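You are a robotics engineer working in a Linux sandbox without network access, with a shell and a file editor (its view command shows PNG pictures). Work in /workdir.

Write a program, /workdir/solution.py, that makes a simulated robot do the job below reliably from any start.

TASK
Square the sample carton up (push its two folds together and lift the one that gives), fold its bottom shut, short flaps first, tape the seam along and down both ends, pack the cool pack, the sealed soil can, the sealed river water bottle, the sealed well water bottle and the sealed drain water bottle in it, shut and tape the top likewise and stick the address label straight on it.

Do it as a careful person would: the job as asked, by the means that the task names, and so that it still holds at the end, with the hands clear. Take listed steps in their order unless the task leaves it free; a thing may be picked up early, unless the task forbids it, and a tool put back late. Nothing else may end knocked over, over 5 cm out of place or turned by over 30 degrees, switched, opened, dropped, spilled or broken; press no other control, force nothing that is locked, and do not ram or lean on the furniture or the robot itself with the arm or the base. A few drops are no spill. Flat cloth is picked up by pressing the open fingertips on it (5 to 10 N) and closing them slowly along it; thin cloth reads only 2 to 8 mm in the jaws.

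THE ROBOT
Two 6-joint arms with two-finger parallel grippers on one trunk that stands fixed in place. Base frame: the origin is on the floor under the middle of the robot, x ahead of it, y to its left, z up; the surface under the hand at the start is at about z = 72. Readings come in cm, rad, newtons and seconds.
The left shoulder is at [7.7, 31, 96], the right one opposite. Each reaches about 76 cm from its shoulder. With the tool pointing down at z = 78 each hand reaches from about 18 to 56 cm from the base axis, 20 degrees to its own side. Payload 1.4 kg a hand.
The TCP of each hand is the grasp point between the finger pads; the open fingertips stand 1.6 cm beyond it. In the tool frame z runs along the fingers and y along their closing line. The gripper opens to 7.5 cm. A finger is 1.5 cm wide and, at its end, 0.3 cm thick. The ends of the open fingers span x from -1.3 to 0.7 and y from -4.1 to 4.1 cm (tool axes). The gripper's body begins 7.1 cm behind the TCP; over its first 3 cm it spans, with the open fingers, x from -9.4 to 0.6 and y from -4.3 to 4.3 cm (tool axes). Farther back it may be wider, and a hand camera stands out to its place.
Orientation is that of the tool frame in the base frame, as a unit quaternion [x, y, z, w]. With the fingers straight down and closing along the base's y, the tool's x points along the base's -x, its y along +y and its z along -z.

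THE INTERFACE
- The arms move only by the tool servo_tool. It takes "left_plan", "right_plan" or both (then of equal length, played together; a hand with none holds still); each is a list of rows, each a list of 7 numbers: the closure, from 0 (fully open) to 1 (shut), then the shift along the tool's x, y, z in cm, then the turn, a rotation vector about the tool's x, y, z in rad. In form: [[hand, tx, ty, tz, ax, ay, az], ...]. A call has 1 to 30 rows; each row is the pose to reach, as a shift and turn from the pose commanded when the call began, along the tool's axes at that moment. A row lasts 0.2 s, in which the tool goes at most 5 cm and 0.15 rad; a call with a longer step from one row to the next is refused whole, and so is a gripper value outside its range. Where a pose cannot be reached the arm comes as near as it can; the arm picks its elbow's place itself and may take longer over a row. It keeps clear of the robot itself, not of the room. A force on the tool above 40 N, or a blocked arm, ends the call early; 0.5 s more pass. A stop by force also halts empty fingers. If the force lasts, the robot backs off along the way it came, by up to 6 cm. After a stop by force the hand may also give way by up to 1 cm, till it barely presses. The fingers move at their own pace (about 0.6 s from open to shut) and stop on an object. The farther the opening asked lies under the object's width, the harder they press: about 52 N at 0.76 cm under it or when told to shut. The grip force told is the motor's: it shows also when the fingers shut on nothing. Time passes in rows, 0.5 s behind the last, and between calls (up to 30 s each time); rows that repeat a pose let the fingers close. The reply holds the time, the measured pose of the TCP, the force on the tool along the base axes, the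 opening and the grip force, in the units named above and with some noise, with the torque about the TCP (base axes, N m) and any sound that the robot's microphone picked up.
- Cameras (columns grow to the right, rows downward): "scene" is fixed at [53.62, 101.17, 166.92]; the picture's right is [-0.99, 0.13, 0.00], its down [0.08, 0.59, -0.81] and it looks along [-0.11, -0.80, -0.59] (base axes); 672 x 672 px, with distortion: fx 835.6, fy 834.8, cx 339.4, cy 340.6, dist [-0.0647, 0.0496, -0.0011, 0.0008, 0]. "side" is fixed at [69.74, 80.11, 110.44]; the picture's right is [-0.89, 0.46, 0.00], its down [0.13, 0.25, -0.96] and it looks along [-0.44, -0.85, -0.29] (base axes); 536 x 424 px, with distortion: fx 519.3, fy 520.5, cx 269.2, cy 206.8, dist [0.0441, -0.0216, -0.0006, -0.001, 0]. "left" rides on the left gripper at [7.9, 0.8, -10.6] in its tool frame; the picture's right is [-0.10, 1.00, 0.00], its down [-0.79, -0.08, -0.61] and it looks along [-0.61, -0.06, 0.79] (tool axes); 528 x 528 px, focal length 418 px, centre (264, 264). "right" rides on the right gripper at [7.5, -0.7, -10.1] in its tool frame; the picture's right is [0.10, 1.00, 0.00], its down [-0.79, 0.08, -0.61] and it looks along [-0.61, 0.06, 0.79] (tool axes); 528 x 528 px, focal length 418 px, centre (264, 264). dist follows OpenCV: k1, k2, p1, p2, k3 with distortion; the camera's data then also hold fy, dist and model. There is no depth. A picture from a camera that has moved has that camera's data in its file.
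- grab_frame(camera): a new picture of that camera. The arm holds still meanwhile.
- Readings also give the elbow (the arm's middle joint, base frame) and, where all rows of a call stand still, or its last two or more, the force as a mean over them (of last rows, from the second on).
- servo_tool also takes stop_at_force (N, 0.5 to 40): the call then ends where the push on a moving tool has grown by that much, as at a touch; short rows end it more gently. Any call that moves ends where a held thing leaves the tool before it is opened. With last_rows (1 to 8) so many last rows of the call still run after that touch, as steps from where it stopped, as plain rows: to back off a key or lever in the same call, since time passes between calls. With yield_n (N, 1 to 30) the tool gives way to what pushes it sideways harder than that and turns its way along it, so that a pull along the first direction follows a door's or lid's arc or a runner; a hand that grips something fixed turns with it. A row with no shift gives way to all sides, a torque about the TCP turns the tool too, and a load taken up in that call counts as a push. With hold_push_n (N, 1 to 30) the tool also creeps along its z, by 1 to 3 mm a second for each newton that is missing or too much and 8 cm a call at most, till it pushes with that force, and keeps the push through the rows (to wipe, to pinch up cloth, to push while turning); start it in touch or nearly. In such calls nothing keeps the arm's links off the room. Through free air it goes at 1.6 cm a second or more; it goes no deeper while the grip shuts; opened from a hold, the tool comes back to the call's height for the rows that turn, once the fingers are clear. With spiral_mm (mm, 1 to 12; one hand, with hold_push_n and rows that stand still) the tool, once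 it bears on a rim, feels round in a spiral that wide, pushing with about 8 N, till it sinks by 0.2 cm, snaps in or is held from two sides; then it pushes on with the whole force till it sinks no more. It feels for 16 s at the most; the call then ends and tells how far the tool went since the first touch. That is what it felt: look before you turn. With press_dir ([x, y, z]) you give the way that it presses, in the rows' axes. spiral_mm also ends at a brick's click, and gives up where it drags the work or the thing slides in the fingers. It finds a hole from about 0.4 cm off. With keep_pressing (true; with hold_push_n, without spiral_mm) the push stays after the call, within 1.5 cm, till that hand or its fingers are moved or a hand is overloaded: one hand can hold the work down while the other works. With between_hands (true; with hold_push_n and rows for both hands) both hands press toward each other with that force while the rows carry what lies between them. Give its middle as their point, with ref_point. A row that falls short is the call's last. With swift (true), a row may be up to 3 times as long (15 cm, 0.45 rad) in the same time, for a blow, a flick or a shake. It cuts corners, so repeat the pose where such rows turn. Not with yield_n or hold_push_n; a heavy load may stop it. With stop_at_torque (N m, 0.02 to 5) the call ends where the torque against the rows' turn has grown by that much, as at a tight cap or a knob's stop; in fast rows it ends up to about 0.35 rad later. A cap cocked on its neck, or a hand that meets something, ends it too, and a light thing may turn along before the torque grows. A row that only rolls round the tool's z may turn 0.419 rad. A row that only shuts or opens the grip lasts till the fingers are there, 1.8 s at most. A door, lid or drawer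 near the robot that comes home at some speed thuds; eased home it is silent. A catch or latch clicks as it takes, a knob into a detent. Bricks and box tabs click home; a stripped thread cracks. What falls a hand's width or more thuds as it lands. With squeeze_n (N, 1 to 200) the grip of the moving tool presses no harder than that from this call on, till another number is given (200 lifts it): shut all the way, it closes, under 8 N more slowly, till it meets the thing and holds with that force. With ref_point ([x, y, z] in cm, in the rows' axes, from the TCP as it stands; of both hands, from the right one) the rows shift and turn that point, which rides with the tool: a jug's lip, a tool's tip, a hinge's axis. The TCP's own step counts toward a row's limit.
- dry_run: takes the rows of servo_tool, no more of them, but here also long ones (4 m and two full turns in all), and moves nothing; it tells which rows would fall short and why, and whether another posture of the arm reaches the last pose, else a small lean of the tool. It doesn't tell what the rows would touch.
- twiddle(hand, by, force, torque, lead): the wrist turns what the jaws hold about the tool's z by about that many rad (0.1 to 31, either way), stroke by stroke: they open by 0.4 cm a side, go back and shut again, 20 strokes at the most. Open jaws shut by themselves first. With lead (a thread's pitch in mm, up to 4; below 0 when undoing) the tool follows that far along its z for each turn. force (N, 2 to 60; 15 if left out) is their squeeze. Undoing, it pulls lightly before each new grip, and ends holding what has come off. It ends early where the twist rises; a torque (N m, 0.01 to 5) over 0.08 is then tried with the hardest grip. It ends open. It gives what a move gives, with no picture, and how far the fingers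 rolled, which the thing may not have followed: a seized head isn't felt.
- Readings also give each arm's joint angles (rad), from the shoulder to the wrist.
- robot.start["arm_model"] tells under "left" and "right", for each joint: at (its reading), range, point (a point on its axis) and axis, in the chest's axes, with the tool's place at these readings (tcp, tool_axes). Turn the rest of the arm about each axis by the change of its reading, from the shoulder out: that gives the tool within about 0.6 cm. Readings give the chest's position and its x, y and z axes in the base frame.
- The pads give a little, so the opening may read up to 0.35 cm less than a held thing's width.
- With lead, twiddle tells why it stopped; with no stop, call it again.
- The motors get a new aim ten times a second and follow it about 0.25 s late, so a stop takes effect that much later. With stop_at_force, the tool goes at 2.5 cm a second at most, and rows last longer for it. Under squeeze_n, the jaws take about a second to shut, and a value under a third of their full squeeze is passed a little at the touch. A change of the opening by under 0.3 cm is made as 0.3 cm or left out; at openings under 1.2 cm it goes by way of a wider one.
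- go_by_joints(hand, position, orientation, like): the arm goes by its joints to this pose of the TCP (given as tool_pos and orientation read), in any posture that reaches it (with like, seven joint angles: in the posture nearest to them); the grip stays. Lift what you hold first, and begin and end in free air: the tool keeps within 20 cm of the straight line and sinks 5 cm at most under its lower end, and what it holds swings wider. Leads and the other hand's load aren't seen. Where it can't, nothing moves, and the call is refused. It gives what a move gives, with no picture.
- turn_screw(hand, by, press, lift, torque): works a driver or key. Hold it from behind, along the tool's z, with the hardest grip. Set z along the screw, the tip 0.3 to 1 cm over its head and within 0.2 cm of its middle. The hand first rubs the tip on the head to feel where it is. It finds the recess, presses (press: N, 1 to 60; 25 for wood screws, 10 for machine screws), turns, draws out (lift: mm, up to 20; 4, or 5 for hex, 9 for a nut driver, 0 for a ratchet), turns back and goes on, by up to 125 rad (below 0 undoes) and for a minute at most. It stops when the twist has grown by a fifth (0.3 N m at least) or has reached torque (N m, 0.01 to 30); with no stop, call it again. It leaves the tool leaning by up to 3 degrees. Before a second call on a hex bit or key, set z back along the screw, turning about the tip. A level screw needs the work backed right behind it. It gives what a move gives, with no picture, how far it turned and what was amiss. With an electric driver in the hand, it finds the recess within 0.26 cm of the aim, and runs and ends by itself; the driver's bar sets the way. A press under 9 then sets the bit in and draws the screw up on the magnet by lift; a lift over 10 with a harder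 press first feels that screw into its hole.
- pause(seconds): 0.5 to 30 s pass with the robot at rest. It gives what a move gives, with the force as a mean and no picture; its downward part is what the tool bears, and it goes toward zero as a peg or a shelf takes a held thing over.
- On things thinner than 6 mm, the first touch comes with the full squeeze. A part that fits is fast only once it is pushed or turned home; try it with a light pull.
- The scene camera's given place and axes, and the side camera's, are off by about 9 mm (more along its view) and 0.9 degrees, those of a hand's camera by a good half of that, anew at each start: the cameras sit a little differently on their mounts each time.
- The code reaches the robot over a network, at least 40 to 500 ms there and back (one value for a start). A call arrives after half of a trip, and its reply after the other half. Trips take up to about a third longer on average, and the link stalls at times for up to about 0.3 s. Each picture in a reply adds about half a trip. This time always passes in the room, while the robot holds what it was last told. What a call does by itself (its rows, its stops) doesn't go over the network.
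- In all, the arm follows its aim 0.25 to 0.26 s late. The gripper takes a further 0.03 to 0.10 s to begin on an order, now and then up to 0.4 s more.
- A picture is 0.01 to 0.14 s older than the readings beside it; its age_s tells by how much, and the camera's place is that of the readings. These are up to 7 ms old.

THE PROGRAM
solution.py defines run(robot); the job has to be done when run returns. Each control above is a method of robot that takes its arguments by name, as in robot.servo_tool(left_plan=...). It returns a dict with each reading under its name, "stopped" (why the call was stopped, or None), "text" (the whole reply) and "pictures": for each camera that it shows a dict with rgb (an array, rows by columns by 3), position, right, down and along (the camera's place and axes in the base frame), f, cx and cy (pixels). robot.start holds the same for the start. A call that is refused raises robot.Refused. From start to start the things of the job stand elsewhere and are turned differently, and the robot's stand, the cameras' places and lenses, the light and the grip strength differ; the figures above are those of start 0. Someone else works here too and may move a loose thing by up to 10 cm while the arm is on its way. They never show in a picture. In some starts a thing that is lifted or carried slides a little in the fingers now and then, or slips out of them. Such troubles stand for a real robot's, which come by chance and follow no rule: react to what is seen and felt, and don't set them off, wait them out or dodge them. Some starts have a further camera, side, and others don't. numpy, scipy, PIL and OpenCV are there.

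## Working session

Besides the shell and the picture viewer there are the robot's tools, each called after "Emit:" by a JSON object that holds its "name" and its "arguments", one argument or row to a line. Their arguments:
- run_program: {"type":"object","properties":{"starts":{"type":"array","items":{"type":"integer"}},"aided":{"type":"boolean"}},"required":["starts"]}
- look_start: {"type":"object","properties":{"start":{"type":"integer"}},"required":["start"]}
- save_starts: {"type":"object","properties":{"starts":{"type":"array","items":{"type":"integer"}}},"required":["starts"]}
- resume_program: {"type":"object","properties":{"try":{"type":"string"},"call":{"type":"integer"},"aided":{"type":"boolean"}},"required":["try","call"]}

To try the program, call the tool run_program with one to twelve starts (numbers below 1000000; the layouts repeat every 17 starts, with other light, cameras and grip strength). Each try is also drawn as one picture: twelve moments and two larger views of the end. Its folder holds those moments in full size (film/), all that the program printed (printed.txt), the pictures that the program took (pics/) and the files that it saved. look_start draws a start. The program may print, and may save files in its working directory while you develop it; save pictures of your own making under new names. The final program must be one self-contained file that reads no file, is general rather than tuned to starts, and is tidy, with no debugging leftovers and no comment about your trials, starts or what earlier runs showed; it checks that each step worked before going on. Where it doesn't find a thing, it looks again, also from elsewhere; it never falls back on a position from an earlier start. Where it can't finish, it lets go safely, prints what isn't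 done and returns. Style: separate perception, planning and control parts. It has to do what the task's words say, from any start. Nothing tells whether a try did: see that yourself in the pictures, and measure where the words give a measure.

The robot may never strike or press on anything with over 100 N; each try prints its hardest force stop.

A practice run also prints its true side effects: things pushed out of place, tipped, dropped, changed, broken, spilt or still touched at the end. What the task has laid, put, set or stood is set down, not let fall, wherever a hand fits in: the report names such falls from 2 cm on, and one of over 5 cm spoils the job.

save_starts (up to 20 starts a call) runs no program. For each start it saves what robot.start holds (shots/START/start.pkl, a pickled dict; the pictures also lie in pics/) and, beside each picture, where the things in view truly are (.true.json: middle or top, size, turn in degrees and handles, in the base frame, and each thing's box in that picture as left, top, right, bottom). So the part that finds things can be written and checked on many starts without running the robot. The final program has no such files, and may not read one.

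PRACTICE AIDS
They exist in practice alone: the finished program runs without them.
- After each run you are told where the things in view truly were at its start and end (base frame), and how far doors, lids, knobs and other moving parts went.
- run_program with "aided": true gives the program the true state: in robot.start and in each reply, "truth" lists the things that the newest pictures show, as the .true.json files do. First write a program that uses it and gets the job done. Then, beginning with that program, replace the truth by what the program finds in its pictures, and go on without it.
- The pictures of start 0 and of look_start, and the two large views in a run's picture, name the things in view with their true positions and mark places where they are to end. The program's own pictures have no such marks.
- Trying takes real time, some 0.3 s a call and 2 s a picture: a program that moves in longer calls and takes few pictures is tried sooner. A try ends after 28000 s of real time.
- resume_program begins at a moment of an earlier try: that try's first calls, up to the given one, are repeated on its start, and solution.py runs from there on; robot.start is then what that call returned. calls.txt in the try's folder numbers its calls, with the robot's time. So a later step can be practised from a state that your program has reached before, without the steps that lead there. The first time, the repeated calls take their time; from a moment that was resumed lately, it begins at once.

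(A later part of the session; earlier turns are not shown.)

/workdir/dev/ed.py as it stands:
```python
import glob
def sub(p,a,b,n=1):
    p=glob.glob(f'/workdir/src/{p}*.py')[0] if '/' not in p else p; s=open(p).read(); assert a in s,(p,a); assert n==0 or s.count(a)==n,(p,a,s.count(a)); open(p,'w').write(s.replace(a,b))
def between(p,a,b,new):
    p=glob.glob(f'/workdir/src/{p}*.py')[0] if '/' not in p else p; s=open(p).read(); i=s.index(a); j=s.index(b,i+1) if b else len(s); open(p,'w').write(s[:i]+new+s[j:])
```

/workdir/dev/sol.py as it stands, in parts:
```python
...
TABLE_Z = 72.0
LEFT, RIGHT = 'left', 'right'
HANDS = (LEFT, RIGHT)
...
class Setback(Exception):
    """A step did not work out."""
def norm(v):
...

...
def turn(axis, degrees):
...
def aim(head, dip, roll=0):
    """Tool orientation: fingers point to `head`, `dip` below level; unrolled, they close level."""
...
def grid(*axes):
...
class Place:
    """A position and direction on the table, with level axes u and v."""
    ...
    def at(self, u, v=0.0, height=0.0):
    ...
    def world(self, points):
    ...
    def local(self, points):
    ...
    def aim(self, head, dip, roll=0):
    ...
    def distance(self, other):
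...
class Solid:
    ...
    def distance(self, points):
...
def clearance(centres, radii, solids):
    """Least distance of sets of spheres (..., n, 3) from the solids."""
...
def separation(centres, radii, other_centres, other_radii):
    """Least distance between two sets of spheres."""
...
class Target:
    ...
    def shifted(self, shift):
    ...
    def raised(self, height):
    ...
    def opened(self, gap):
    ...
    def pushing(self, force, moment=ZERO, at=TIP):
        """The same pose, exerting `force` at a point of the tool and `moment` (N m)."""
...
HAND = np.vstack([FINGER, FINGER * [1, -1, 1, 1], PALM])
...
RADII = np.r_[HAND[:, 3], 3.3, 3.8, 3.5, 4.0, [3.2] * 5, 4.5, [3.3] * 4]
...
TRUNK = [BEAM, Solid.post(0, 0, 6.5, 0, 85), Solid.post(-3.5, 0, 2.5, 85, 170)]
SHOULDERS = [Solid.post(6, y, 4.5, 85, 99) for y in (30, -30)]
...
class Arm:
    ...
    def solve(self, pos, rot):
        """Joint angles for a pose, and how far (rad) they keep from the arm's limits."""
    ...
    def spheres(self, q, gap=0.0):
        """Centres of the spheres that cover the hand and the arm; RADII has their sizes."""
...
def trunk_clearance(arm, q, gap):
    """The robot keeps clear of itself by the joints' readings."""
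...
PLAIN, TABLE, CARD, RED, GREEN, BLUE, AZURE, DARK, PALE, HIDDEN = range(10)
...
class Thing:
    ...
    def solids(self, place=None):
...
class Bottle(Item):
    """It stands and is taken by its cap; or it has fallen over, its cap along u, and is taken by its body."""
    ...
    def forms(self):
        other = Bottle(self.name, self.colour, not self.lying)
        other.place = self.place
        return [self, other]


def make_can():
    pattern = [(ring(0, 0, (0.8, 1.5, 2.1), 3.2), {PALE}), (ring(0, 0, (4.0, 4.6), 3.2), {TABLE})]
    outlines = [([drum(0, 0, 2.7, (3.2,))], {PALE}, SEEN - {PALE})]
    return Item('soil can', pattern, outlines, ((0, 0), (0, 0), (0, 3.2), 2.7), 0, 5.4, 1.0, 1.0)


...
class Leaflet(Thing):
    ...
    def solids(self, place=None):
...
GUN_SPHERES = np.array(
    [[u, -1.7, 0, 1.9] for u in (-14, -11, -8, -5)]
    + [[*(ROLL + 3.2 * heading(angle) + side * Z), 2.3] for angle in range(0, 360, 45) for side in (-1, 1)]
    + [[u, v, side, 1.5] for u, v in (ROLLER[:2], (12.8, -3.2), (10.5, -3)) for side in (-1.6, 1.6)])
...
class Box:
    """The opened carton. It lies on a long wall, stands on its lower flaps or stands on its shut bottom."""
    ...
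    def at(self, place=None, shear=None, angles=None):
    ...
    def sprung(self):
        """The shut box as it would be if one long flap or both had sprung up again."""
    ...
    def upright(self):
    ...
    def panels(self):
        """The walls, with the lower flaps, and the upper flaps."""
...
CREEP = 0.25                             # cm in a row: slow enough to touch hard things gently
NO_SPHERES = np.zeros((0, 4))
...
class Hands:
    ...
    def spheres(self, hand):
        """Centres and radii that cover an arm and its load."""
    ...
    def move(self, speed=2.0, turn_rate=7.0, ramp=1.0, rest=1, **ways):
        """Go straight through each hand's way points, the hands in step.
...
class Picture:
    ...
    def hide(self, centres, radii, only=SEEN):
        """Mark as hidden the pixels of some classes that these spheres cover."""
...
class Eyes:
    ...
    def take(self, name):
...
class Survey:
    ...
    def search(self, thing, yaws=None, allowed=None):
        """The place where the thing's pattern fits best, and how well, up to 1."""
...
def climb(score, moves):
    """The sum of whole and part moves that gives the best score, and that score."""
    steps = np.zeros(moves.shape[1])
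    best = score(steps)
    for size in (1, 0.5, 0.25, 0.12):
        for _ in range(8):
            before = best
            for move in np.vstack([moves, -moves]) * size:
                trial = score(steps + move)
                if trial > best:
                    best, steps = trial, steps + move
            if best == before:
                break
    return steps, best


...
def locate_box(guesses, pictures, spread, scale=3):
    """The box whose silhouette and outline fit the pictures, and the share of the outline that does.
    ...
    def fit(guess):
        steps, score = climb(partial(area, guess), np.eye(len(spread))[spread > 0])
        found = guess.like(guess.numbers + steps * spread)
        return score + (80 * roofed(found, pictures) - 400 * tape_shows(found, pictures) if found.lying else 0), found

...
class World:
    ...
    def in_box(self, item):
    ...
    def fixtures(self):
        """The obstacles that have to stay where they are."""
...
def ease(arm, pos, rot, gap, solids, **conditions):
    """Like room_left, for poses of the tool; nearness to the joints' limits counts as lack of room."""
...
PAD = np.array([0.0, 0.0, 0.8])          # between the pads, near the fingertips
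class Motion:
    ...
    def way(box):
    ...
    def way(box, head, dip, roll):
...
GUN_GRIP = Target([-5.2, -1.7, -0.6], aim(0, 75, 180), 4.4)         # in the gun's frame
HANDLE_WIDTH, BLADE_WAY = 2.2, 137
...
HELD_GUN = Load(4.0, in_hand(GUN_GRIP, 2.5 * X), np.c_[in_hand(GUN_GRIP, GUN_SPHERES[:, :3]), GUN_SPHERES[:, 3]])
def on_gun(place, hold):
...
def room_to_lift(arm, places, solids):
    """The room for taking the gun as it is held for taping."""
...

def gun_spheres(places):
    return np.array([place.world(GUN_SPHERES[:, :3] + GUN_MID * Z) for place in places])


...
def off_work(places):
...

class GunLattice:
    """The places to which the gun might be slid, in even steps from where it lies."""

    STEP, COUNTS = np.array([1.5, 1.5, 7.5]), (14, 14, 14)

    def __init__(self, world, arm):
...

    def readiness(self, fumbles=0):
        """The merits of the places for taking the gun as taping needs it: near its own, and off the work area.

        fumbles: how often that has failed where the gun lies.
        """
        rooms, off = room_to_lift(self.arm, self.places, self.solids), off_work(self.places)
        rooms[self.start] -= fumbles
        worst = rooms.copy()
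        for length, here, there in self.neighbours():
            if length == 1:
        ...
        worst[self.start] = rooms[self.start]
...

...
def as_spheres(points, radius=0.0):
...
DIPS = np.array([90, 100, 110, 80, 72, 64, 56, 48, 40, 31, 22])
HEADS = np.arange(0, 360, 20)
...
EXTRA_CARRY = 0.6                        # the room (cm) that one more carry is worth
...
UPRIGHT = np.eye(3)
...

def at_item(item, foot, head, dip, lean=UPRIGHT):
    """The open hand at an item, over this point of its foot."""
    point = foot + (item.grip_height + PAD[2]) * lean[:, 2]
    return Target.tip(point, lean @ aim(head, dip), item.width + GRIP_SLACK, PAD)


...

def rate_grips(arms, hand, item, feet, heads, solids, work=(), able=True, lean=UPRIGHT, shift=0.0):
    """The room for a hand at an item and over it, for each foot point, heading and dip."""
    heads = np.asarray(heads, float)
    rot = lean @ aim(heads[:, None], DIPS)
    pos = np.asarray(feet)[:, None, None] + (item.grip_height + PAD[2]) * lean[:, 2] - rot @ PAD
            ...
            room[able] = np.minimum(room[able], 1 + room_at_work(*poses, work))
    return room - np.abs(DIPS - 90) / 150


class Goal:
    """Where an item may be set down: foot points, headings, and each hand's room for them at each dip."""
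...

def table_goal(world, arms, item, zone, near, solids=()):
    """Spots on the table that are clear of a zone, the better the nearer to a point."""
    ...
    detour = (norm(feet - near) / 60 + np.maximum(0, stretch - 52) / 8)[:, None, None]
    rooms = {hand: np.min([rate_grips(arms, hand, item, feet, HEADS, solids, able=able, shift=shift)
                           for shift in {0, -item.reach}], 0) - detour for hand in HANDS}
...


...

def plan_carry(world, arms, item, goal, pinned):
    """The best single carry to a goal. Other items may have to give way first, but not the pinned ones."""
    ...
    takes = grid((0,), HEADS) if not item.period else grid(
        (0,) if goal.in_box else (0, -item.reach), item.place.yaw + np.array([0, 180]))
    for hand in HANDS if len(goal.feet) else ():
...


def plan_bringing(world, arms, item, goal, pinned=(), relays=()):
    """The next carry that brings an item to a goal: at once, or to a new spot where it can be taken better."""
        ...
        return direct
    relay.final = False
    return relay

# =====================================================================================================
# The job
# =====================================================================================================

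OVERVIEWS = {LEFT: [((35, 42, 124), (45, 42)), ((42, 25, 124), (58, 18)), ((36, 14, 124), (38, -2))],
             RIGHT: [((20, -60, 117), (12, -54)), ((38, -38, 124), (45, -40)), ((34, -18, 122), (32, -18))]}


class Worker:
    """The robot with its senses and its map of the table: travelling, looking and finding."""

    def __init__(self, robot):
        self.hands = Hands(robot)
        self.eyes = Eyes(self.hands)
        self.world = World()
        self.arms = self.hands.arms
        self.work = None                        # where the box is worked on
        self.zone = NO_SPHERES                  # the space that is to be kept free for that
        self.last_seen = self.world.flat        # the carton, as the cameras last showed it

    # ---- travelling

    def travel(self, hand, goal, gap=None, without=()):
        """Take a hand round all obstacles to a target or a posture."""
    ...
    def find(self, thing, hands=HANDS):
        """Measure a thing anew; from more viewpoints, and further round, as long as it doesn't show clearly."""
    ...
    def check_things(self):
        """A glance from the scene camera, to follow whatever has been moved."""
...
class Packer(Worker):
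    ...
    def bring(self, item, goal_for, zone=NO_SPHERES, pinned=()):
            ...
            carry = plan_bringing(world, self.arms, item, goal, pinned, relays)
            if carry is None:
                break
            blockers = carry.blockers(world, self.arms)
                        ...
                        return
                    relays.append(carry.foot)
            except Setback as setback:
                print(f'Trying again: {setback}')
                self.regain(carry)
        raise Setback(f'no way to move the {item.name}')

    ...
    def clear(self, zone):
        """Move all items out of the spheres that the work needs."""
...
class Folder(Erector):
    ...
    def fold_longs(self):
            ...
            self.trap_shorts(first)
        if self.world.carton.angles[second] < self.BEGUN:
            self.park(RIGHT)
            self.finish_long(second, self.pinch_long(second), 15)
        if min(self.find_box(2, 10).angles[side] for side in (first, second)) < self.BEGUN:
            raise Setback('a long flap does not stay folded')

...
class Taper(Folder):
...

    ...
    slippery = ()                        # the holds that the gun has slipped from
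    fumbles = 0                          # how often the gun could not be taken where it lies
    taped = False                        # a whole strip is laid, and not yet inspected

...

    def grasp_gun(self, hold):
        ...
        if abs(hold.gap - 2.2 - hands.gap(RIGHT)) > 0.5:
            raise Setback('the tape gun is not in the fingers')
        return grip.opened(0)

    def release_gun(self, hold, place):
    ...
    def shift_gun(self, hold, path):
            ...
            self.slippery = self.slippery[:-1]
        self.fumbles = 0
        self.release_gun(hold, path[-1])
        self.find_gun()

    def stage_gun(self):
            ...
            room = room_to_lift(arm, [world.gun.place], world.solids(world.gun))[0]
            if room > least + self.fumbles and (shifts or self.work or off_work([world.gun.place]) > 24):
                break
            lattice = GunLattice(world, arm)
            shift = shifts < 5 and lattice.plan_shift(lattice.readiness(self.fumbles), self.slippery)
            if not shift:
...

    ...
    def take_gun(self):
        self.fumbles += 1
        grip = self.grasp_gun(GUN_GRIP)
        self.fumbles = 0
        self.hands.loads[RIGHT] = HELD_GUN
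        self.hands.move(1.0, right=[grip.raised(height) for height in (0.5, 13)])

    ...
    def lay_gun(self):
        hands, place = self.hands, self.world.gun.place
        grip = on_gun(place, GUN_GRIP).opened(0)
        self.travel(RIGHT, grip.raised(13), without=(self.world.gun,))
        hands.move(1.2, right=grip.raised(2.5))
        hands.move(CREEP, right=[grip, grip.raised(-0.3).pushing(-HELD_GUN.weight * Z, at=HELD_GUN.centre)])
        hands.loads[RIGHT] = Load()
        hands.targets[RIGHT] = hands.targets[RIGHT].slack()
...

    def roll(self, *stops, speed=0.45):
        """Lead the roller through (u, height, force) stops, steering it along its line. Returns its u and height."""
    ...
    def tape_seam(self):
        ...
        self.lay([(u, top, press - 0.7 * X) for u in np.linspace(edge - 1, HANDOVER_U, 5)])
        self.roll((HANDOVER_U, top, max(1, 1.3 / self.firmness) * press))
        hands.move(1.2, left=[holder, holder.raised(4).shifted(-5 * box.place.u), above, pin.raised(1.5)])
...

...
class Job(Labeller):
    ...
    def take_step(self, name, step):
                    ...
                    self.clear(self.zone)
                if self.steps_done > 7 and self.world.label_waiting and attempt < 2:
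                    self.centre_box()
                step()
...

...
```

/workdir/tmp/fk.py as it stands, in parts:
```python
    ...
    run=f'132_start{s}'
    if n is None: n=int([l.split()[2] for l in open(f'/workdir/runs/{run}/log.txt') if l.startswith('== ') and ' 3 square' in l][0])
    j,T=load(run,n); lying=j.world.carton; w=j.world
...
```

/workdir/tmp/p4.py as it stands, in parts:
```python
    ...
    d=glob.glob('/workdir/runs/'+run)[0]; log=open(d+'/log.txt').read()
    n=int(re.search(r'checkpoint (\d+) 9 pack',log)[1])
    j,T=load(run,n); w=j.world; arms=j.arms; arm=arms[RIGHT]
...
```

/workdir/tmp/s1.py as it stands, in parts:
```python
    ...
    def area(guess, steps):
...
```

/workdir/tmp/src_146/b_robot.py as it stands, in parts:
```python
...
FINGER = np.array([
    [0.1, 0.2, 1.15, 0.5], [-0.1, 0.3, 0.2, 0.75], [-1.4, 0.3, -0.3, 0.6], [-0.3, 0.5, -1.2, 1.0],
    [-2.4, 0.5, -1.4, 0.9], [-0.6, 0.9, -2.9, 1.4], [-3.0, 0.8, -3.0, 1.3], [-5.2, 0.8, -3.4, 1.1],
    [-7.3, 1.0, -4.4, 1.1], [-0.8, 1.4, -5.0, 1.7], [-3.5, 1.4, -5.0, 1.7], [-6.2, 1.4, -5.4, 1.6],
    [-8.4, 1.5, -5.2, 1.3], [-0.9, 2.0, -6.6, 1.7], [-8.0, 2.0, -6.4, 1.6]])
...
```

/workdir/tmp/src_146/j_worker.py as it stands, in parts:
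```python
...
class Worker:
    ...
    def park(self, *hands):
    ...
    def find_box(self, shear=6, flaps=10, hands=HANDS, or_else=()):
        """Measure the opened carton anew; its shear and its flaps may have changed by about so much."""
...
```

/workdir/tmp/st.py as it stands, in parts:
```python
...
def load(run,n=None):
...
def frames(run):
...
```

```bash
cd /workdir/dev; python3 - <<'EOF'
from ed import *
sub('g_gun','''class GunLattice:''','''def handicap(places, awkward):
    """The room that is written off at these places, for the trouble that the gun has given at some awkward ones."""
    return np.array([sum(max(0, 1 - place.distance(spot) / 8) for spot in awkward) for place in places])


class GunLattice:''')
sub('g_gun','''    def readiness(self, fumbles=0):
        """The merits of the places for taking the gun as taping needs it: near its own, and off the work area.

        fumbles: how often that has failed where the gun lies.
        """
        rooms, off = room_to_lift(self.arm, self.places, self.solids), off_work(self.places)
        rooms[self.start] -= fumbles
        worst = rooms.copy()
''','''    def readiness(self, awkward=()):
        """The merits of the places for taking the gun as taping needs it: near its own, and off the work area."""
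        rooms = room_to_lift(self.arm, self.places, self.solids) - handicap(self.places, awkward)
        worst, off = rooms.copy(), off_work(self.places)
''')
sub('n_','''    fumbles = 0                          # how often the gun could not be taken where it lies
''','''    awkward = ()                         # the places from which taking the gun has not led to a strip
''')
sub('n_','''        self.fumbles = 0
        self.release_gun''','''        self.release_gun''')
sub('n_','''            if room > least + self.fumbles and (shifts or self.work or off_work([world.gun.place]) > 24):
''','''            ample = room - handicap([world.gun.place], self.awkward)[0] > least
            if ample and (shifts or self.work or off_work([world.gun.place]) > 24):
''')
sub('n_','lattice.readiness(self.fumbles)','lattice.readiness(self.awkward)')
sub('n_','''        self.fumbles += 1
        grip = self.grasp_gun(GUN_GRIP)
        self.fumbles = 0
''','''        self.awkward += (self.world.gun.place,)
        grip = self.grasp_gun(GUN_GRIP)
''')
sub('n_','''        self.roll((HANDOVER_U, top, max(1, 1.3''','''        self.awkward = self.awkward[:-1]
        self.roll((HANDOVER_U, top, max(1, 1.3''')
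sub('m_','''        if self.world.carton.angles[second] < self.BEGUN:
            self.park(RIGHT)
''','''        if self.world.carton.angles[second] < self.BEGUN:
            if not self.world.carton.on_flaps:
                self.find_box(2, 10)                                # over the low box, the hand brushes that flap back
            self.park(RIGHT)
''')
sub('z_','''                if self.steps_done > 7 and self.world.label_waiting and attempt < 2:
''','''                if self.steps_done > 5 and step != self.turn_over and self.world.label_waiting and attempt not in (2, 4):
''')
sub('d_','''        return score + (80 * roofed''','''        score += 5 * (guess is guesses[0])
        return score + (80 * roofed''')
EOF
sed -n 222,262p ../src/j_worker.py; grep -h -A1 "checkpoint .* 6 fold\|^F " ../runs/14[36]_*/log.txt | grep "^F " | cut -c1-60 | head -3
for d in ../runs/14[36]_*; do python3 - $d <<'EOF'
import sys,re
t=open(sys.argv[1]+'/log.txt').read(); W=re.search(r'W \[([^\]]*)\]',t)
if W and ' 6 fold' in t:
    W=[float(x) for x in W[1].split()]; b=[float(x) for x in re.findall(r'box  \[([^\]]*)\]',t[:t.index(' 6 fold')])[-1].split()]
    print(sys.argv[1][-12:],round(((b[0]-W[0])**2+(b[1]-W[1])**2)**.5,1),round(b[2]-W[2]),end=' | ')
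EOF
done
```

```text
    def confirm(self, thing, *hands):
        """From where the hands wait: make sure that a thing is still in its place, and measure it once more."""
        pictures = [self.eyes.take(name) for name in ('scene', *hands)]
        (_, anywhere), (_, here) = self.search_near(thing, pictures, 12, 20), self.search_near(thing, pictures, 2, 4)
        if anywhere > max(here + 0.15, 0.3):
            raise Setback(f'the {thing.name} is not where it was')
        return measure(thing, thing.place, pictures, 0.7)[0]

    def find_box(self, shear=6, flaps=10, hands=HANDS, or_else=()):
        """Measure the opened carton anew; its shear and its flaps may have changed by about so much."""
        world = self.world
        for pictures in self.views_of(world.carton, (36, 50), hands):
            box, quality = locate_box([world.carton, *or_else], pictures, [3, 3, 8, shear] + [flaps] * 4)
            if quality > 0.55:
                world.carton, self.last_seen = box, box.at()
                return box
        raise Setback('the carton is not to be seen as expected')

    def find_carton(self):
        """Find the carton after a setback: it may be as it was last seen, as it was to be, or in between."""
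        world = self.world
        guesses = [Box(state.place, 4, lying=True) if state is world.flat else state
                   for state in (world.carton, self.last_seen)]
        world.carton, *others = guesses + [box.at(shear=40) for box in guesses if box.shear < 10]
        if not world.carton.lying and max(box.angles[FAR_SIDE] for box in guesses) > 60:
            others += world.carton.sprung()
        box = self.find_box(15 if world.carton.on_flaps else 2, 3 if world.carton.lying else 15, or_else=others)
        if box.lying and box.shear < 9:
            world.carton = self.last_seen = world.flat
            world.flat.place = box.place
            self.find(world.flat)

    def confirm_box(self, *hands, flaps=0):
        """From where the hands wait: make sure that the carton is still in its place."""
        box = self.world.carton
        seen, _ = locate_box([box], [self.eyes.take(name) for name in ('scene', *hands)], [3, 3, 6, 0] + [flaps] * 4)
        if seen.place.distance(box.place) > 1.8 or abs(seen.place.yaw - box.place.yaw) > 7:
            raise Setback('the carton is not where it was')
        return seen

F [ 37.8 -13.  -60. ] W [ 40. -14. -60.] gun [ -1.7 -50.6 35
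F [ 40. -16. -99.] W [ 42. -18. -60.] gun [ 11.6 -52.3 349. 
F [ 40. -18. -63.] W [ 42. -16. -60.] gun [  6.2 -52.2 369. 
143_start103 1.0 3 | 143_start104 1.3 1 | 143_start106 0.9 1 | 143_start107 0.7 1 | 143_start109 0.8 0 | 143_start110 1.6 2 | 143_start111 0.1 2 | 143_start114 1.2 0 | 143_start115 1.3 2 | 143_start117 1.3 -1 | 146_start119 0.9 -1 | 146_start120 1.1 2 | 146_start121 1.6 2 | 146_start122 0.9 1 | 146_start124 0.5 -3 | 146_start126 1.1 1 | 146_start127 2.3 1 | 146_start128 0.4 4 | 146_start129 0.9 0 | 146_start131 1.9 2 | 146_start133 1.2 0 | 146_start135 1.5 3 | 
```

```bash
cd /workdir/dev; ./build; cd ../tmp; cat > s2.py <<'EOF'
from st import *
j,T=load('146_start131',356); w=j.world; arm=j.arms[RIGHT]; S=w.solids(w.gun)
print('leaflet',w.leaflet.place.numbers,T['leaflet']['centre'],T['leaflet']['yaw'],arm.offset*57)
for n in ((12.2,-51.8,424.6),(10.5,-51.1,416),(19.5,-42.5,409.5),(21,-42,410),(12.3,-52,428.2),(11,-51.7,430)):
    p=Place(*n); out=[]
    for lift in (0,4,9,14):
        t=on_gun(p,GUN_GRIP).raised(lift); q,lee=arm.solve(t.pos,t.rot); sp=arm.spheres(q,t.gap); load=t.pos+HELD_GUN.spheres[:,:3]@t.rot.T; r=HELD_GUN.spheres[:,3]
        links=slice(len(HAND)+4,None)
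        out.append(np.array([20*lee,trunk_clearance(arm,q,t.gap)-1.5,clearance(sp,RADII,S),clearance(load,r,S),clearance(load,r,TRUNK),clearance(load,r,SHOULDERS),separation(load,r,sp[links],RADII[links])]))
    print(n,room_to_lift(arm,[p],S)); print(np.array(out))
EOF
python3 s2.py
```

```text
leaflet [  36.5  -50.  -138.3] [39.3, -49.5, 85.3] -135.0 [-1.7 -0.7  0.5  3.   1.7  4.9]
(12.2, -51.8, 424.6) [-0.2]
[[17.5  6.4  0.7  1.8  2.1 12.7 20.8]
 [15.   8.   2.   3.5 -0.2 10.7 17.8]
 [11.7 10.7  4.4  5.9 -0.2  9.6 14.2]
 [ 8.2 10.9  6.7  6.7  1.3  9.6 10.9]]
(10.5, -51.1, 416) [-1.]
[[17.6  5.9 -1.   3.3  1.9 12.  20.8]
 [15.8  7.6  2.4  4.6 -0.9  9.9 17.7]
 [12.4 10.7  3.6  4.6 -0.9  8.7 14. ]
 [ 8.8 10.9  5.9  5.2  0.9  8.7 10.6]]
(19.5, -42.5, 409.5) [-0.2]
[[ 9.   1.1  1.2  2.6  2.1 11.2 21.3]
 [ 9.4  1.1  3.2  4.8 -0.2  8.9 18.7]
 [10.6  1.2  5.6  7.3 -0.2  7.7 15. ]
 [11.8  1.9  8.1  9.8  1.3  7.7 11.7]]
(21, -42, 410) [0.5]
[[ 8.9  0.6  0.5  2.   3.  12.  21.3]
 [ 9.3  0.6  2.5  4.1  1.2  9.9 19.3]
 [10.6  0.8  5.   6.6  1.2  8.8 15.7]
 [12.   2.2  7.5  9.1  2.3  8.8 12.5]]
(12.3, -52, 428.2) [0.]
[[17.1  6.6  0.4  1.4  2.2 12.8 20.7]
 [14.7  8.2  1.6  3.1  0.  10.8 17.8]
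 [11.4 10.7  4.   5.4  0.   9.8 14.1]
 [ 7.9 10.9  6.4  7.1  1.4  9.8 10.9]]
(11, -51.7, 430) [-0.3]
[[17.1  6.3  0.7  2.4  2.1 12.3 20.5]
 [14.7  7.9  2.6  4.1 -0.3 10.2 17.4]
 [11.4 10.7  4.1  6.1 -0.3  9.1 13.7]
 [ 7.9 10.9  6.4  6.6  1.2  9.1 10.3]]
```

```bash
cd /workdir/dev; python3 - <<'EOF'
from ed import *
sub('g_gun','''def gun_spheres(places):''','''def lifting_way(arm, place, solids):
    """The hand's way up with the gun; where that is tight, it first steps aside, just over the table."""
    grip, steps = on_gun(place, GUN_GRIP).opened(0), grid(*[np.arange(-2, 2.1, 0.5)] * 2, (0,))
    rooms = [ease(arm, grip.pos + steps + lift * Z, grip.rot, HANDLE_WIDTH, solids, held=HELD_GUN.spheres) + bonus
             for lift, bonus in ((2, 0.7), (4, 0), (9, 0), (14, 0))]
    step = steps[np.argmax(np.minimum(np.min(rooms, 0), 1.8) - 0.1 * norm(steps))]
    return [grip.raised(0.5), grip.raised(2).shifted(step), grip.raised(13).shifted(step)]


def gun_spheres(places):''')
sub('n_','''        self.awkward += (self.world.gun.place,)
        grip = self.grasp_gun(GUN_GRIP)
        self.hands.loads[RIGHT] = HELD_GUN
        self.hands.move(1.0, right=[grip.raised(height) for height in (0.5, 13)])
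''','''        gun = self.world.gun
        self.awkward += (gun.place,)
        self.grasp_gun(GUN_GRIP)
        self.hands.loads[RIGHT] = HELD_GUN
        self.hands.move(1.0, right=lifting_way(self.arms[RIGHT], gun.place, self.world.solids(gun)))
''')
sub('n_','''        hands, place = self.hands, self.world.gun.place
        grip = on_gun(place, GUN_GRIP).opened(0)
        self.travel(RIGHT, grip.raised(13), without=(self.world.gun,))
        hands.move(1.2, right=grip.raised(2.5))
        hands.move(CREEP, right=[grip, grip.raised(-0.3).pushing(-HELD_GUN.weight * Z, at=HELD_GUN.centre)])
''','''        hands, gun, place = self.hands, self.world.gun, self.world.gun.place
        near, low, high = lifting_way(self.arms[RIGHT], place, self.world.solids(gun))
        self.travel(RIGHT, high, without=(gun,))
        hands.move(1.2, right=low.raised(0.5))
        hands.move(CREEP, right=[near, near.raised(-0.8).pushing(-HELD_GUN.weight * Z, at=HELD_GUN.centre)])
''')
sub('n_','''            raise Setback('the tape gun is not in the fingers')
        return grip.opened(0)
''','''            raise Setback('the tape gun is not in the fingers')
''')
sub('j_','''    def find_box(self, shear=6''','''    def locate(self, guesses, pictures, spread):
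        """Fit the box to pictures; the tape on the gun, which has the colour of card, is left out."""
        for picture in pictures:
            picture.hide(gun_spheres([self.world.gun.place])[0], GUN_SPHERES[:, 3] + 2, {CARD})
        return locate_box(guesses, pictures, spread)

    def find_box(self, shear=6''')
sub('j_','box, quality = locate_box([world','box, quality = self.locate([world')
sub('j_','''        box = self.world.carton
        seen, _ = locate_box([box], [self.eyes.take(name) for name in ('scene', *hands)], [3, 3, 6, 0] + [flaps] * 4)
''','''        box = self.world.carton
        seen, _ = self.locate([box], [self.eyes.take(name) for name in ('scene', *hands)], [3, 3, 6, 0] + [flaps] * 4)
''')
EOF
./build; grep -n "grasp_gun(" ../src/*.py; cd ../tmp; cat > s3.py <<'EOF'
from st import *
j,T=load('146_start131',356); w=j.world; arm=j.arms[RIGHT]; S=w.solids(w.gun)
for n in ((12.2,-51.8,424.6),(10.5,-51.1,416),(19.5,-42.5,409.5),(21,-42,410),(12.3,-52,428.2),(11,-51.7,430),(6.2,-54,369)):
    p=Place(*n); way=lifting_way(arm,p,S); st=way[1].pos-way[0].pos-1.5*Z; g=on_gun(p,GUN_GRIP)
    print(n,st,np.array([ease(arm,(g.pos+st+l*Z)[None],g.rot,HANDLE_WIDTH,S,held=HELD_GUN.spheres)[0] for l in (2,4,9,14)]))
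j,T=load('146_start126',652); F=frames('146_start126'); w=j.world
for a,b,pl,tag in ((667,670,(37.5,-10,-59.8),'shut'),(765,767,(37.6,-10,-59.8),'shut'),(794,796,(37.6,-10,-59.8),'shut'),(822,824,(38,-10,-61.5),'shut'),(850,852,(38,-10,-62),'shut'),(680,683,(37.5,-10,-59.8),'sprung')):
    shut=w.carton.at(Place(*pl),angles=[90]*4); bx,q=j.locate([shut,*shut.sprung()],[picture(j,F[a]),picture(j,F[b])],[3,3,8,2,4,4,4,4]); print(tag,bx.numbers,q)
bx=w.carton.at(Place(38.4,-9.9,-59.9),angles=[54.6,0,54.6,0]); bx,q=j.locate([bx],[picture(j,F[539]),picture(j,F[541])],[3,3,8,1,10,10,10,10]); print(bx.numbers)
EOF
python3 s3.py
```

```text
../src/n_tape.py:19:    def grasp_gun(self, hold):
../src/n_tape.py:37:        self.grasp_gun(hold)
../src/n_tape.py:78:        self.grasp_gun(GUN_GRIP)
(12.2, -51.8, 424.6) [ 0.5 -2.   0. ] [1.2 1.8 1.8 2.7]
(10.5, -51.1, 416) [ 1.5 -2.   0. ] [0.5 1.1 1.1 2.2]
(19.5, -42.5, 409.5) [ 2.  -0.5  0. ] [1.6 1.8 1.8 2.7]
(21, -42, 410) [ 1. -1.  0.] [1.2 2.2 2.2 3.1]
(12.3, -52, 428.2) [ 0. -2.  0.] [1.2 2.  2.  2.9]
(11, -51.7, 430) [ 1.5 -2.   0. ] [1.6 1.7 1.7 2.6]
(6.2, -54, 369) [1. 1. 0.] [-1.6 -1.  -0.1  2.4]
shut [ 37.5 -10.  -59.7  91.1  89.7  90.1  90.   90. ] 1.8489208633093526
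shut [ 37.6 -10.1 -59.7  90.   89.9  90.2  90.   90. ] 1.2990196078431373
shut [ 37.7 -10.1 -60.1  91.1  90.   91.7  90.2  89.1] 0.7757255936675461
shut [ 38.   -9.9 -61.4  90.8  90.   90.9  90.   89.2] 0.7837837837837838
shut [ 38.   -9.6 -62.2  91.4  90.1  90.3  90.   88.6] 0.8297213622291022
sprung [ 37.4 -10.  -59.5  91.   89.9  90.5  90.1  90. ] 1.335
[ 38.4  -9.8 -59.7  91.4  53.9  -0.8  54.8   1.4]
```

```bash
cd /workdir/tmp; cat > s4.py <<'EOF'
from st import *
for run,n,name,hand,dip,head,foot,lag in (('146_start128',None,'drain',RIGHT,72,-58.6,(43.6,-8.3,74.5),(1.1,1.2,2.1)),('146_start124',None,'river',LEFT,72,-60,(40.5,-6,74.5),(.5,-.3,1.8))):
    import re
    n=int(re.search(r'checkpoint (\d+) 9 pack',open(f'/workdir/runs/{run}/log.txt').read())[1]); j,T=load(run,n); w=j.world; box=w.carton
    it=[b for b in w.packed if b.name.startswith(name)][0]; others=[o for o in w.packed[:w.packed.index(it)]]
    print(run,box.numbers,[(o.name,box.place.local(o.place.origin)) for o in w.packed])
    t=at_item(it,np.array(foot),head,dip,turn(box.place.u,20))
    for lift in (10,5,3.2,0):
        sp=j.arms[hand].spheres(j.arms[hand].solve(t.pos+lift*Z,t.rot)[0],3.8)
        out=[]
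        for k,s in enumerate(box.panels()+[s for o in others for s in o.solids()]):
            d=s.distance(sp)-RADII
            if d.min()<2: out.append(f'{k}:{d.min():.1f}@{d.argmin()}{box.place.local(sp[d.argmin()])}')
        print(lift,*out)
print(len(HAND),len(FINGER),len(box.panels()))
EOF
python3 s4.py; cd ../dev; ./show panels aim | cut -c1-130; sed -n 14,24p ../src/b_robot.py
```

```text
146_start128 [ 42.4 -15.2 -59.9  91.1   2.6   0.7  -1.7   6.8] [('cool pack', array([0.2, 0.5, 0.9])), ('soil can', array([0.2, 0.1, 3.2])), ('river water bottle', array([-9. , -0.5,  0.7])), ('well water bottle', array([ 9.4, -0.1,  0.7])), ('drain water bottle', array([-5.4,  4.5,  2.5]))]
10 3:1.2@5[-6.   5.3 18.5]
5 2:1.5@1[-5.5  5.8 10.4] 3:1.1@13[-6.9  5.1 17.3] 5:1.2@44[-13.7   0.   19.3] 11:1.5@18[-5.7  1.  10.1]
3.2 2:1.5@1[-5.5  5.8  8.6] 3:1.2@13[-6.9  5.1 15.5] 5:0.6@43[-10.3  -0.3  18.6] 10:1.9@17[-4.3  1.4  7.9] 11:0.5@20[-5.9  0.   9.8]
0 2:1.3@9[-6.5  5.  10.6] 3:1.2@13[-6.9  5.1 12.3] 5:0.4@43[-10.3  -0.3  15.4] 9:-0.8@15[-5.3  2.1  3. ] 10:0.3@21[-3.6 -0.1  7.5] 11:-0.9@24[-6.3 -1.2  8.4]
146_start124 [ 38.9 -13.2 -60.6  90.7   1.5   4.9   1.6   1.3] [('cool pack', array([0. , 0.8, 0.9])), ('soil can', array([0. , 0.4, 3.2])), ('river water bottle', array([-5.5,  4.9,  2.5])), ('well water bottle', array([-9.2, -0.1,  0.7])), ('drain water bottle', array([9.2, 0.1, 0.7]))]
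10 3:0.2@5[-6.1  5.7 18.5]
5 2:1.1@1[-5.6  6.2 10.4] 3:0.2@13[-7.   5.5 17.3] 5:1.6@43[-10.5   0.2  20.4]
3.2 2:1.1@1[-5.6  6.2  8.6] 3:0.4@13[-7.   5.5 15.5] 5:0.1@43[-10.5   0.2  18.6] 10:1.9@17[-4.5  1.8  7.9]
0 2:0.9@9[-6.6  5.4 10.6] 3:0.6@13[-7.   5.5 12.3] 5:-0.0@43[-10.5   0.2  15.4] 9:-0.8@15[-5.5  2.5  3. ] 10:0.2@21[-3.8  0.3  7.4]
46 15 9
# a_geometry.py
def aim(head, dip, roll=0):
    """Tool orientation: fingers point to `head`, `dip` below level; unrolled, they close level."""
    return spin(2, np.radians(head)) @ spin(1, np.radians(90 + np.asarray(dip))) @ spin(2, np.radians(roll))
# a_geometry.py
    def aim(self, head, dip, roll=0):
        return aim(self.yaw + head, dip, roll)
# b_things.py
    def panels(self):
        """The walls, with the lower flaps, and the upper flaps."""
        a, b, panels = HALF_LENGTH * X, HALF_WIDTH * heading(self.shear), []
        for side, middle, along in zip(SIDES, (a, b, -a, -b), (b, -a, -b, a)):
            hinge, out, angle = LONG_HINGE if side % 180 else SHORT_HINGE, np.cross(unit(along), Z), self.angles[side]
            panels += [panel(middle, along, out, Z, -hinge - (FLAP if self.on_flaps else BOARD / 2), hinge),
                       panel(middle + hinge * Z, along - 0.35 * unit(along), cos(angle) * out + sin(angle) * Z,
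                             cos(angle) * Z - sin(angle) * out, 0, FLAP)]
        if not self.on_flaps:
            panels.append(panel(-LONG_HINGE * Z, a, Z, Y, -HALF_WIDTH, HALF_WIDTH))
        rot = self.place.rot @ spin(0, math.pi / 2 * self.lying)
        centre = self.place.origin + (rot @ b + BOARD / 2 * Z if self.lying else self.middle * Z)
        return [Solid(centre + rot @ solid.centre, solid.half, rot @ solid.rot) for solid in panels]

# Spheres that cover the hand: x, y, z, radius. A finger's y counts from its pad.
FINGER = np.array([
    [0.1, 0.2, 1.15, 0.5], [-0.1, 0.3, 0.2, 0.75], [-1.4, 0.3, -0.3, 0.6], [-0.3, 0.5, -1.2, 1.0],
    [-2.4, 0.5, -1.4, 0.9], [-0.6, 0.9, -2.9, 1.4], [-3.0, 0.8, -3.0, 1.3], [-5.2, 0.8, -3.4, 1.1],
    [-7.3, 1.0, -4.4, 1.1], [-0.8, 1.4, -5.0, 1.7], [-3.5, 1.4, -5.0, 1.7], [-6.2, 1.4, -5.4, 1.6],
    [-8.4, 1.5, -5.2, 1.3], [-0.9, 2.0, -6.6, 1.7], [-8.0, 2.0, -6.4, 1.6]])
PALM = np.array([[x, y, -7.6, 1.9] for x in (-1, -4.4, -7.8) for y in (-3, 0, 3)] + [
    [-8, 0, -10.3, 2], [-4.4, 0, -11, 3.1], [-4.4, 0, -14, 3.1], [-4.4, 0, -17, 3.3],
    [1, 0, -12.2, 0.9], [4.5, 0, -12.2, 0.9], [8.2, 0, -12, 1.9]])
HAND = np.vstack([FINGER, FINGER * [1, -1, 1, 1], PALM])
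```

```bash
cd /workdir/dev; grep -nE "^(PAD|TIP|TCP|PARKED)" ../src/*.py; ./show find Item | cut -c1-130; python3 - <<'EOF'
from ed import *
sub('h_','''def rate_grips(arms, hand, item, feet, heads, solids, work=(), able=True, lean=UPRIGHT, shift=0.0):''','''def rate_grips(arms, hand, item, feet, heads, solids, work=(), able=True, lean=UPRIGHT, shift=0.0, dips=DIPS):''')
sub('h_','rot = lean @ aim(heads[:, None], DIPS)','rot = lean @ aim(heads[:, None], dips)')
sub('h_','return room - np.abs(DIPS - 90) / 150','return room - np.abs(dips - 90) / 150')
EOF
./build; cd ../tmp; cat > s5.py <<'EOF'
from st import *
j,T=load('146_start128',None); w=j.world; S=w.fixtures()+Box(j.work,90).upright().solids()
ly=Bottle('b',RED,True); up=Bottle('b',RED); up.width=3.9; up.grip_height=3.8-PAD[2]
for hand,ys in ((LEFT,np.arange(4,48,6)),):
  feet=grid(np.arange(20,62,6),ys,[TABLE_Z])
  for tag,it,d in (('pick',ly,40),('pick',ly,44),('set',up,130),('set',up,134),('pick',ly,121),('set',up,31)):
    r=rate_grips(j.arms,hand,it,feet,HEADS,S,dips=np.array([d]))[...,0]
    print(tag,d,'max',r.max().round(1),'per head',r.max(0)); print((r>r.max()-.5).sum(1).reshape(7,-1).T[::-1][:, :].tolist())
EOF
python3 s5.py
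```

```text
../src/a_geometry.py:176:TIP = np.array([0.1, 0.0, 1.6])          # the shut fingertips in the tool frame
../src/b_robot.py:12:TCP = np.array([4.4, 0, 16.63])                                     # from the wrist, in tool axes
../src/e_planning.py:5:PARKED = np.array([-0.6, 0.0, 1.35, 1.1, 1.57, 0.0])
../src/f_motions.py:4:PAD = np.array([0.0, 0.0, 0.8])          # between the pads, near the fingertips
# b_things.py
class Item(Thing):
    """A thing to pack; the fingertips take it `grip_height` over its foot, where it is `width` wide."""
    def __init__(self, name, pattern, outlines, block, period, width, grip_height, weight):
        super().__init__(name, pattern, outlines, [block], period)
        self.width, self.grip_height, self.weight = width, grip_height, weight
        self.height, self.reach = block[2][1], max(0, block[0][1] - width / 2)
# j_worker.py
    def find(self, thing, hands=HANDS):
        """Measure a thing anew; from more viewpoints, and further round, as long as it doesn't show clearly."""
        for pictures in self.views_of(thing, (20 + thing.radius / 2, 32 + thing.radius / 2), hands):
            for reach, turns in ((15, 36), (24, 180)):
                fits = []
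                for form in thing.forms():
                    place, score = self.search_near(form, pictures, reach, turns if form is thing else 180)
                    fits.append((score, *measure(form, place, pictures), form))
                score, place, quality, form = max(fits, key=lambda fit: fit[0] + fit[2])
                if is_clear(score, quality):
                    vars(thing).update(vars(form), place=place)
                    return
        raise Setback(f'the {thing.name} is not to be seen')
pick 40 max 1.4 per head [  1.4   1.4   1.4   1.4   1.4   1.4  -1.6  -5.9 -11.6  -8.2  -2.1   0.2   1.4   1.4   1.4   1.4   1.4   1.4]
[[0, 1, 4, 8, 9, 6, 1], [0, 1, 4, 6, 8, 4, 0], [0, 0, 2, 5, 9, 6, 0], [0, 0, 3, 5, 8, 8, 2], [0, 0, 2, 7, 9, 8, 5], [0, 1, 2, 6, 8, 8, 7], [0, 2, 3, 7, 7, 7, 6], [0, 3, 4, 6, 4, 4, 5]]
pick 44 max 2.2 per head [  2.2   2.2   2.2   2.2   2.2   2.2  -1.9  -4.2 -10.3  -7.   -2.9   1.8   2.2   2.2   2.2   2.2   2.2   2.2]
[[0, 1, 4, 7, 9, 4, 0], [0, 0, 4, 5, 8, 2, 0], [0, 0, 3, 6, 9, 3, 0], [0, 0, 3, 5, 8, 7, 0], [0, 0, 3, 7, 9, 7, 4], [0, 1, 2, 6, 8, 7, 6], [0, 2, 4, 6, 8, 7, 6], [0, 3, 4, 4, 3, 4, 5]]
set 130 max 1.4 per head [ 1.4  1.4  1.4  1.4  1.4  1.4  1.4  1.4 -0.  -2.1  1.4  1.4  1.4  1.4  1.4  1.4  1.4  1.4]
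[[4, 6, 6, 4, 3, 1, 0], [1, 8, 8, 6, 5, 1, 0], [2, 9, 9, 7, 5, 3, 0], [2, 9, 8, 8, 6, 3, 2], [3, 8, 6, 5, 4, 3, 1], [3, 4, 5, 4, 3, 2, 2], [2, 4, 3, 3, 2, 1, 0], [1, 3, 3, 2, 2, 1, 0]]
set 134 max 0.7 per head [ 0.7  0.7  0.7  0.7  0.7  0.7  0.7  0.7 -0.1 -2.1  0.7  0.7  0.7  0.7  0.7  0.7  0.7  0.7]
[[5, 7, 6, 4, 3, 1, 0], [3, 8, 8, 7, 6, 1, 0], [3, 8, 8, 7, 5, 3, 0], [3, 9, 8, 7, 5, 3, 2], [4, 7, 7, 5, 4, 4, 1], [5, 5, 5, 5, 3, 2, 3], [3, 4, 3, 3, 3, 1, 0], [2, 3, 3, 2, 2, 1, 0]]
pick 121 max 1.0 per head [ 1.   1.   1.   1.   1.   1.   1.   1.   0.2 -1.   1.   1.   1.   1.   1.   1.   1.   1. ]
[[6, 11, 9, 6, 4, 2, 1], [3, 11, 13, 8, 6, 1, 0], [3, 10, 13, 9, 7, 3, 0], [3, 10, 13, 9, 6, 4, 2], [3, 10, 12, 9, 7, 4, 1], [4, 8, 7, 6, 4, 4, 3], [4, 5, 5, 4, 3, 1, 0], [2, 3, 4, 3, 2, 1, 0]]
set 31 max 1.1 per head [  1.1   1.1   1.1   1.1   1.1   0.3  -2.7 -10.  -14.5 -10.9  -5.7  -1.5   1.1   1.1   1.1   1.1   1.1   1.1]
[[0, 0, 3, 4, 8, 7, 0], [0, 0, 2, 5, 8, 7, 0], [0, 0, 1, 4, 7, 8, 0], [0, 0, 1, 5, 7, 7, 2], [0, 0, 1, 4, 8, 8, 5], [0, 1, 2, 5, 8, 8, 7], [0, 1, 2, 4, 7, 7, 6], [0, 2, 3, 5, 5, 5, 4]]
```

```bash
cd /workdir/dev; python3 - <<'EOF'
from ed import *
sub('b_things','''    """A thing to pack; the fingertips take it `grip_height` over its foot, where it is `width` wide."""
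''','''    """A thing to pack; the fingertips take it `grip_height` over its foot, where it is `width` wide."""

    lying = False
''')
sub('b_things','''        other.place = self.place
        return [self, other]
''','''        other.place = self.place
        return [self, other]

    def stood_up(self):
        """A fallen bottle as it stands while the fingers are still round its body."""
        other = Bottle(self.name, self.colour)
        other.width, other.grip_height = self.width, 3.0
        return other
''')
sub('h_','''

def at_item(''','''# To stand a fallen bottle up: the dip at which it is taken, the heading from that of its cap, and the dip at the end.
RIGHTINGS = (41, 180, 131), (121, 0, 31)


def at_item(''')
sub('h_','def table_goal(world, arms, item, zone, near, solids=()):','def table_goal(world, arms, item, zone, near, solids=(), dips=DIPS):')
sub('h_','able=able, shift=shift)','able=able, shift=shift, dips=dips)')
sub('h_','''def plan_carry(world, arms, item, goal, pinned):''','''class Righting(Carry):
    """A carry that stands a fallen bottle up."""

    def __init__(self, item, hand, dip, turn_by, set_dip, goal):
        foot, head, _ = np.unravel_index(goal.rooms[hand].argmax(), goal.rooms[hand].shape)
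        super().__init__(item, hand, dip, 0.0, item.place.yaw + turn_by, goal.feet[foot], goal.heads[head], UPRIGHT)
        self.set_dip, self.final = set_dip, False

    def setting(self):
        return at_item(self.item.stood_up(), self.foot, self.set_head, self.set_dip)


def plan_carry(world, arms, item, goal, pinned, turns=(0, 180)):''')
sub('h_','item.place.yaw + np.array([0, 180]))','item.place.yaw + np.array(turns))')
sub('h_','''    relay.final = False
    return relay
''','''    relay.final = False
    return relay


def plan_righting(world, arms, item, relays):
    """The carry that stands a fallen bottle up, or else one that lays it where that can be done."""
    near, solids, carries = world.carton.place.at(-20, -15), world.solids(item), []
    spots = table_goal(world, arms, item, as_spheres(np.reshape(relays, (-1, 3))), (item.place.origin + near) / 2)
    onward = np.minimum(np.max([rooms[..., 0] for rooms in spots.rooms.values()], 0), 0)
    for dip, turn_by, set_dip in RIGHTINGS:
        stands = table_goal(world, arms, item.stood_up(), NO_SPHERES, near, dips=np.array([set_dip]))
        for hand in HANDS if len(stands.feet) and len(spots.feet) else ():
            here, there = (np.minimum(stands.rooms[hand].max(), rate_grips(
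                arms, hand, item, feet, np.add(yaws, turn_by), solids, dips=np.array([dip]))[..., 0])
                for feet, yaws in (([item.place.origin], [item.place.yaw]), (spots.feet, HEADS)))
            carries.append(Righting(item, hand, dip, turn_by, set_dip, stands))
            carries[-1].merit, onward = here.item() + EXTRA_CARRY * (1 + len(relays)), np.maximum(onward, there)
    for turn_by in (0, 180):
        ahead = np.roll(onward, len(HEADS) * turn_by // 360, 1)[..., None]
        rooms = {hand: np.minimum(rooms, ahead) + 0.1 * (rooms - 2) for hand, rooms in spots.rooms.items()}
        if relay := plan_carry(world, arms, item, Goal(spots.feet, HEADS, rooms), (), (turn_by,)):
            relay.final = False
            carries.append(relay)
    return max((carry for carry in carries if carry.merit > -0.8), key=lambda carry: carry.merit, default=None)
''')
sub('k_','''        for _ in range(8):
            if world.in_box(item):
                return
            self.check_things()
            goal = goal_for(item)
            carry = plan_bringing(world, self.arms, item, goal, pinned, relays)
''','''        for attempt in range(12):
            if world.in_box(item):
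                return
            self.check_things()
            goal = goal_for(item)
            carry = goal.in_box and item.lying and attempt < 7 and plan_righting(world, self.arms, item, relays)
            carry = carry or plan_bringing(world, self.arms, item, goal, pinned, relays)
''')
sub('k_','''            if carry is None:
                break''','''            if not carry:
                break''')
sub('k_','''                    relays.append(carry.foot)
''','''                    relays.append(carry.foot)
                    if isinstance(carry, Righting):
                        relays.clear()
                        self.find(item)
''')
EOF
./build; cd ../tmp; cat > s6.py <<'EOF'
from st import *
import re
for run in ('146_start124','146_start128'):
    n=int(re.search(r'checkpoint (\d+) 8 turn',open(f'/workdir/runs/{run}/log.txt').read())[1]); j,T=load(run,n); w=j.world
    it=[b for b in w.bottles if b.lying] or [w.bottles[2]]; it=it[0]; p0=it.place
    vars(it).update(vars(Bottle(it.name,it.colour,True)))
    for dy in (0,90,180,270)[:4 if run.endswith('8') else 2]:
        it.place=Place(*p0.origin[:2],p0.yaw+dy); rel=[]; print(run,it.place.numbers)
        for k in range(5):
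            t=time.time(); c=plan_righting(w,j.arms,it,rel)
            if not c: print('  none'); break
            print('  ',type(c).__name__,c.hand,c.dip,c.shift,round(c.pick_head),c.foot,c.set_head,round(c.merit,1),f'{time.time()-t:.0f}s')
            if isinstance(c,Righting): break
            it.place=Place(*c.foot[:2],c.set_head+c.pick_yaw-c.pick_head); rel.append(c.foot)
EOF
python3 s6.py
```

```text
146_start124 [  70.  -20. -160.]
   Righting right 41 0.0 20 [ 26. -20.  72.] 280 1.5 3s
146_start124 [ 70. -20. -70.]
  none
146_start128 [30.7 45.1  0. ]
   Carry left 90 0.0 0 [36. 14. 72.] 220 1.3 4s
   Righting left 41 0.0 400 [28. -4. 72.] 60 2.3 4s
146_start128 [30.7 45.1 90. ]
   Carry left 90 0.0 270 [32. 12. 72.] 280 1.3 4s
   Righting left 41 0.0 280 [40.  4. 72.] 60 2.1 4s
146_start128 [ 30.7  45.1 180. ]
   Carry left 90 0.0 360 [32. 12. 72.] 280 1.3 4s
   Righting left 41 0.0 280 [40.  4. 72.] 60 2.1 4s
146_start128 [ 30.7  45.1 270. ]
   Righting left 41 0.0 450 [28. -4. 72.] 60 1.7 4s
```

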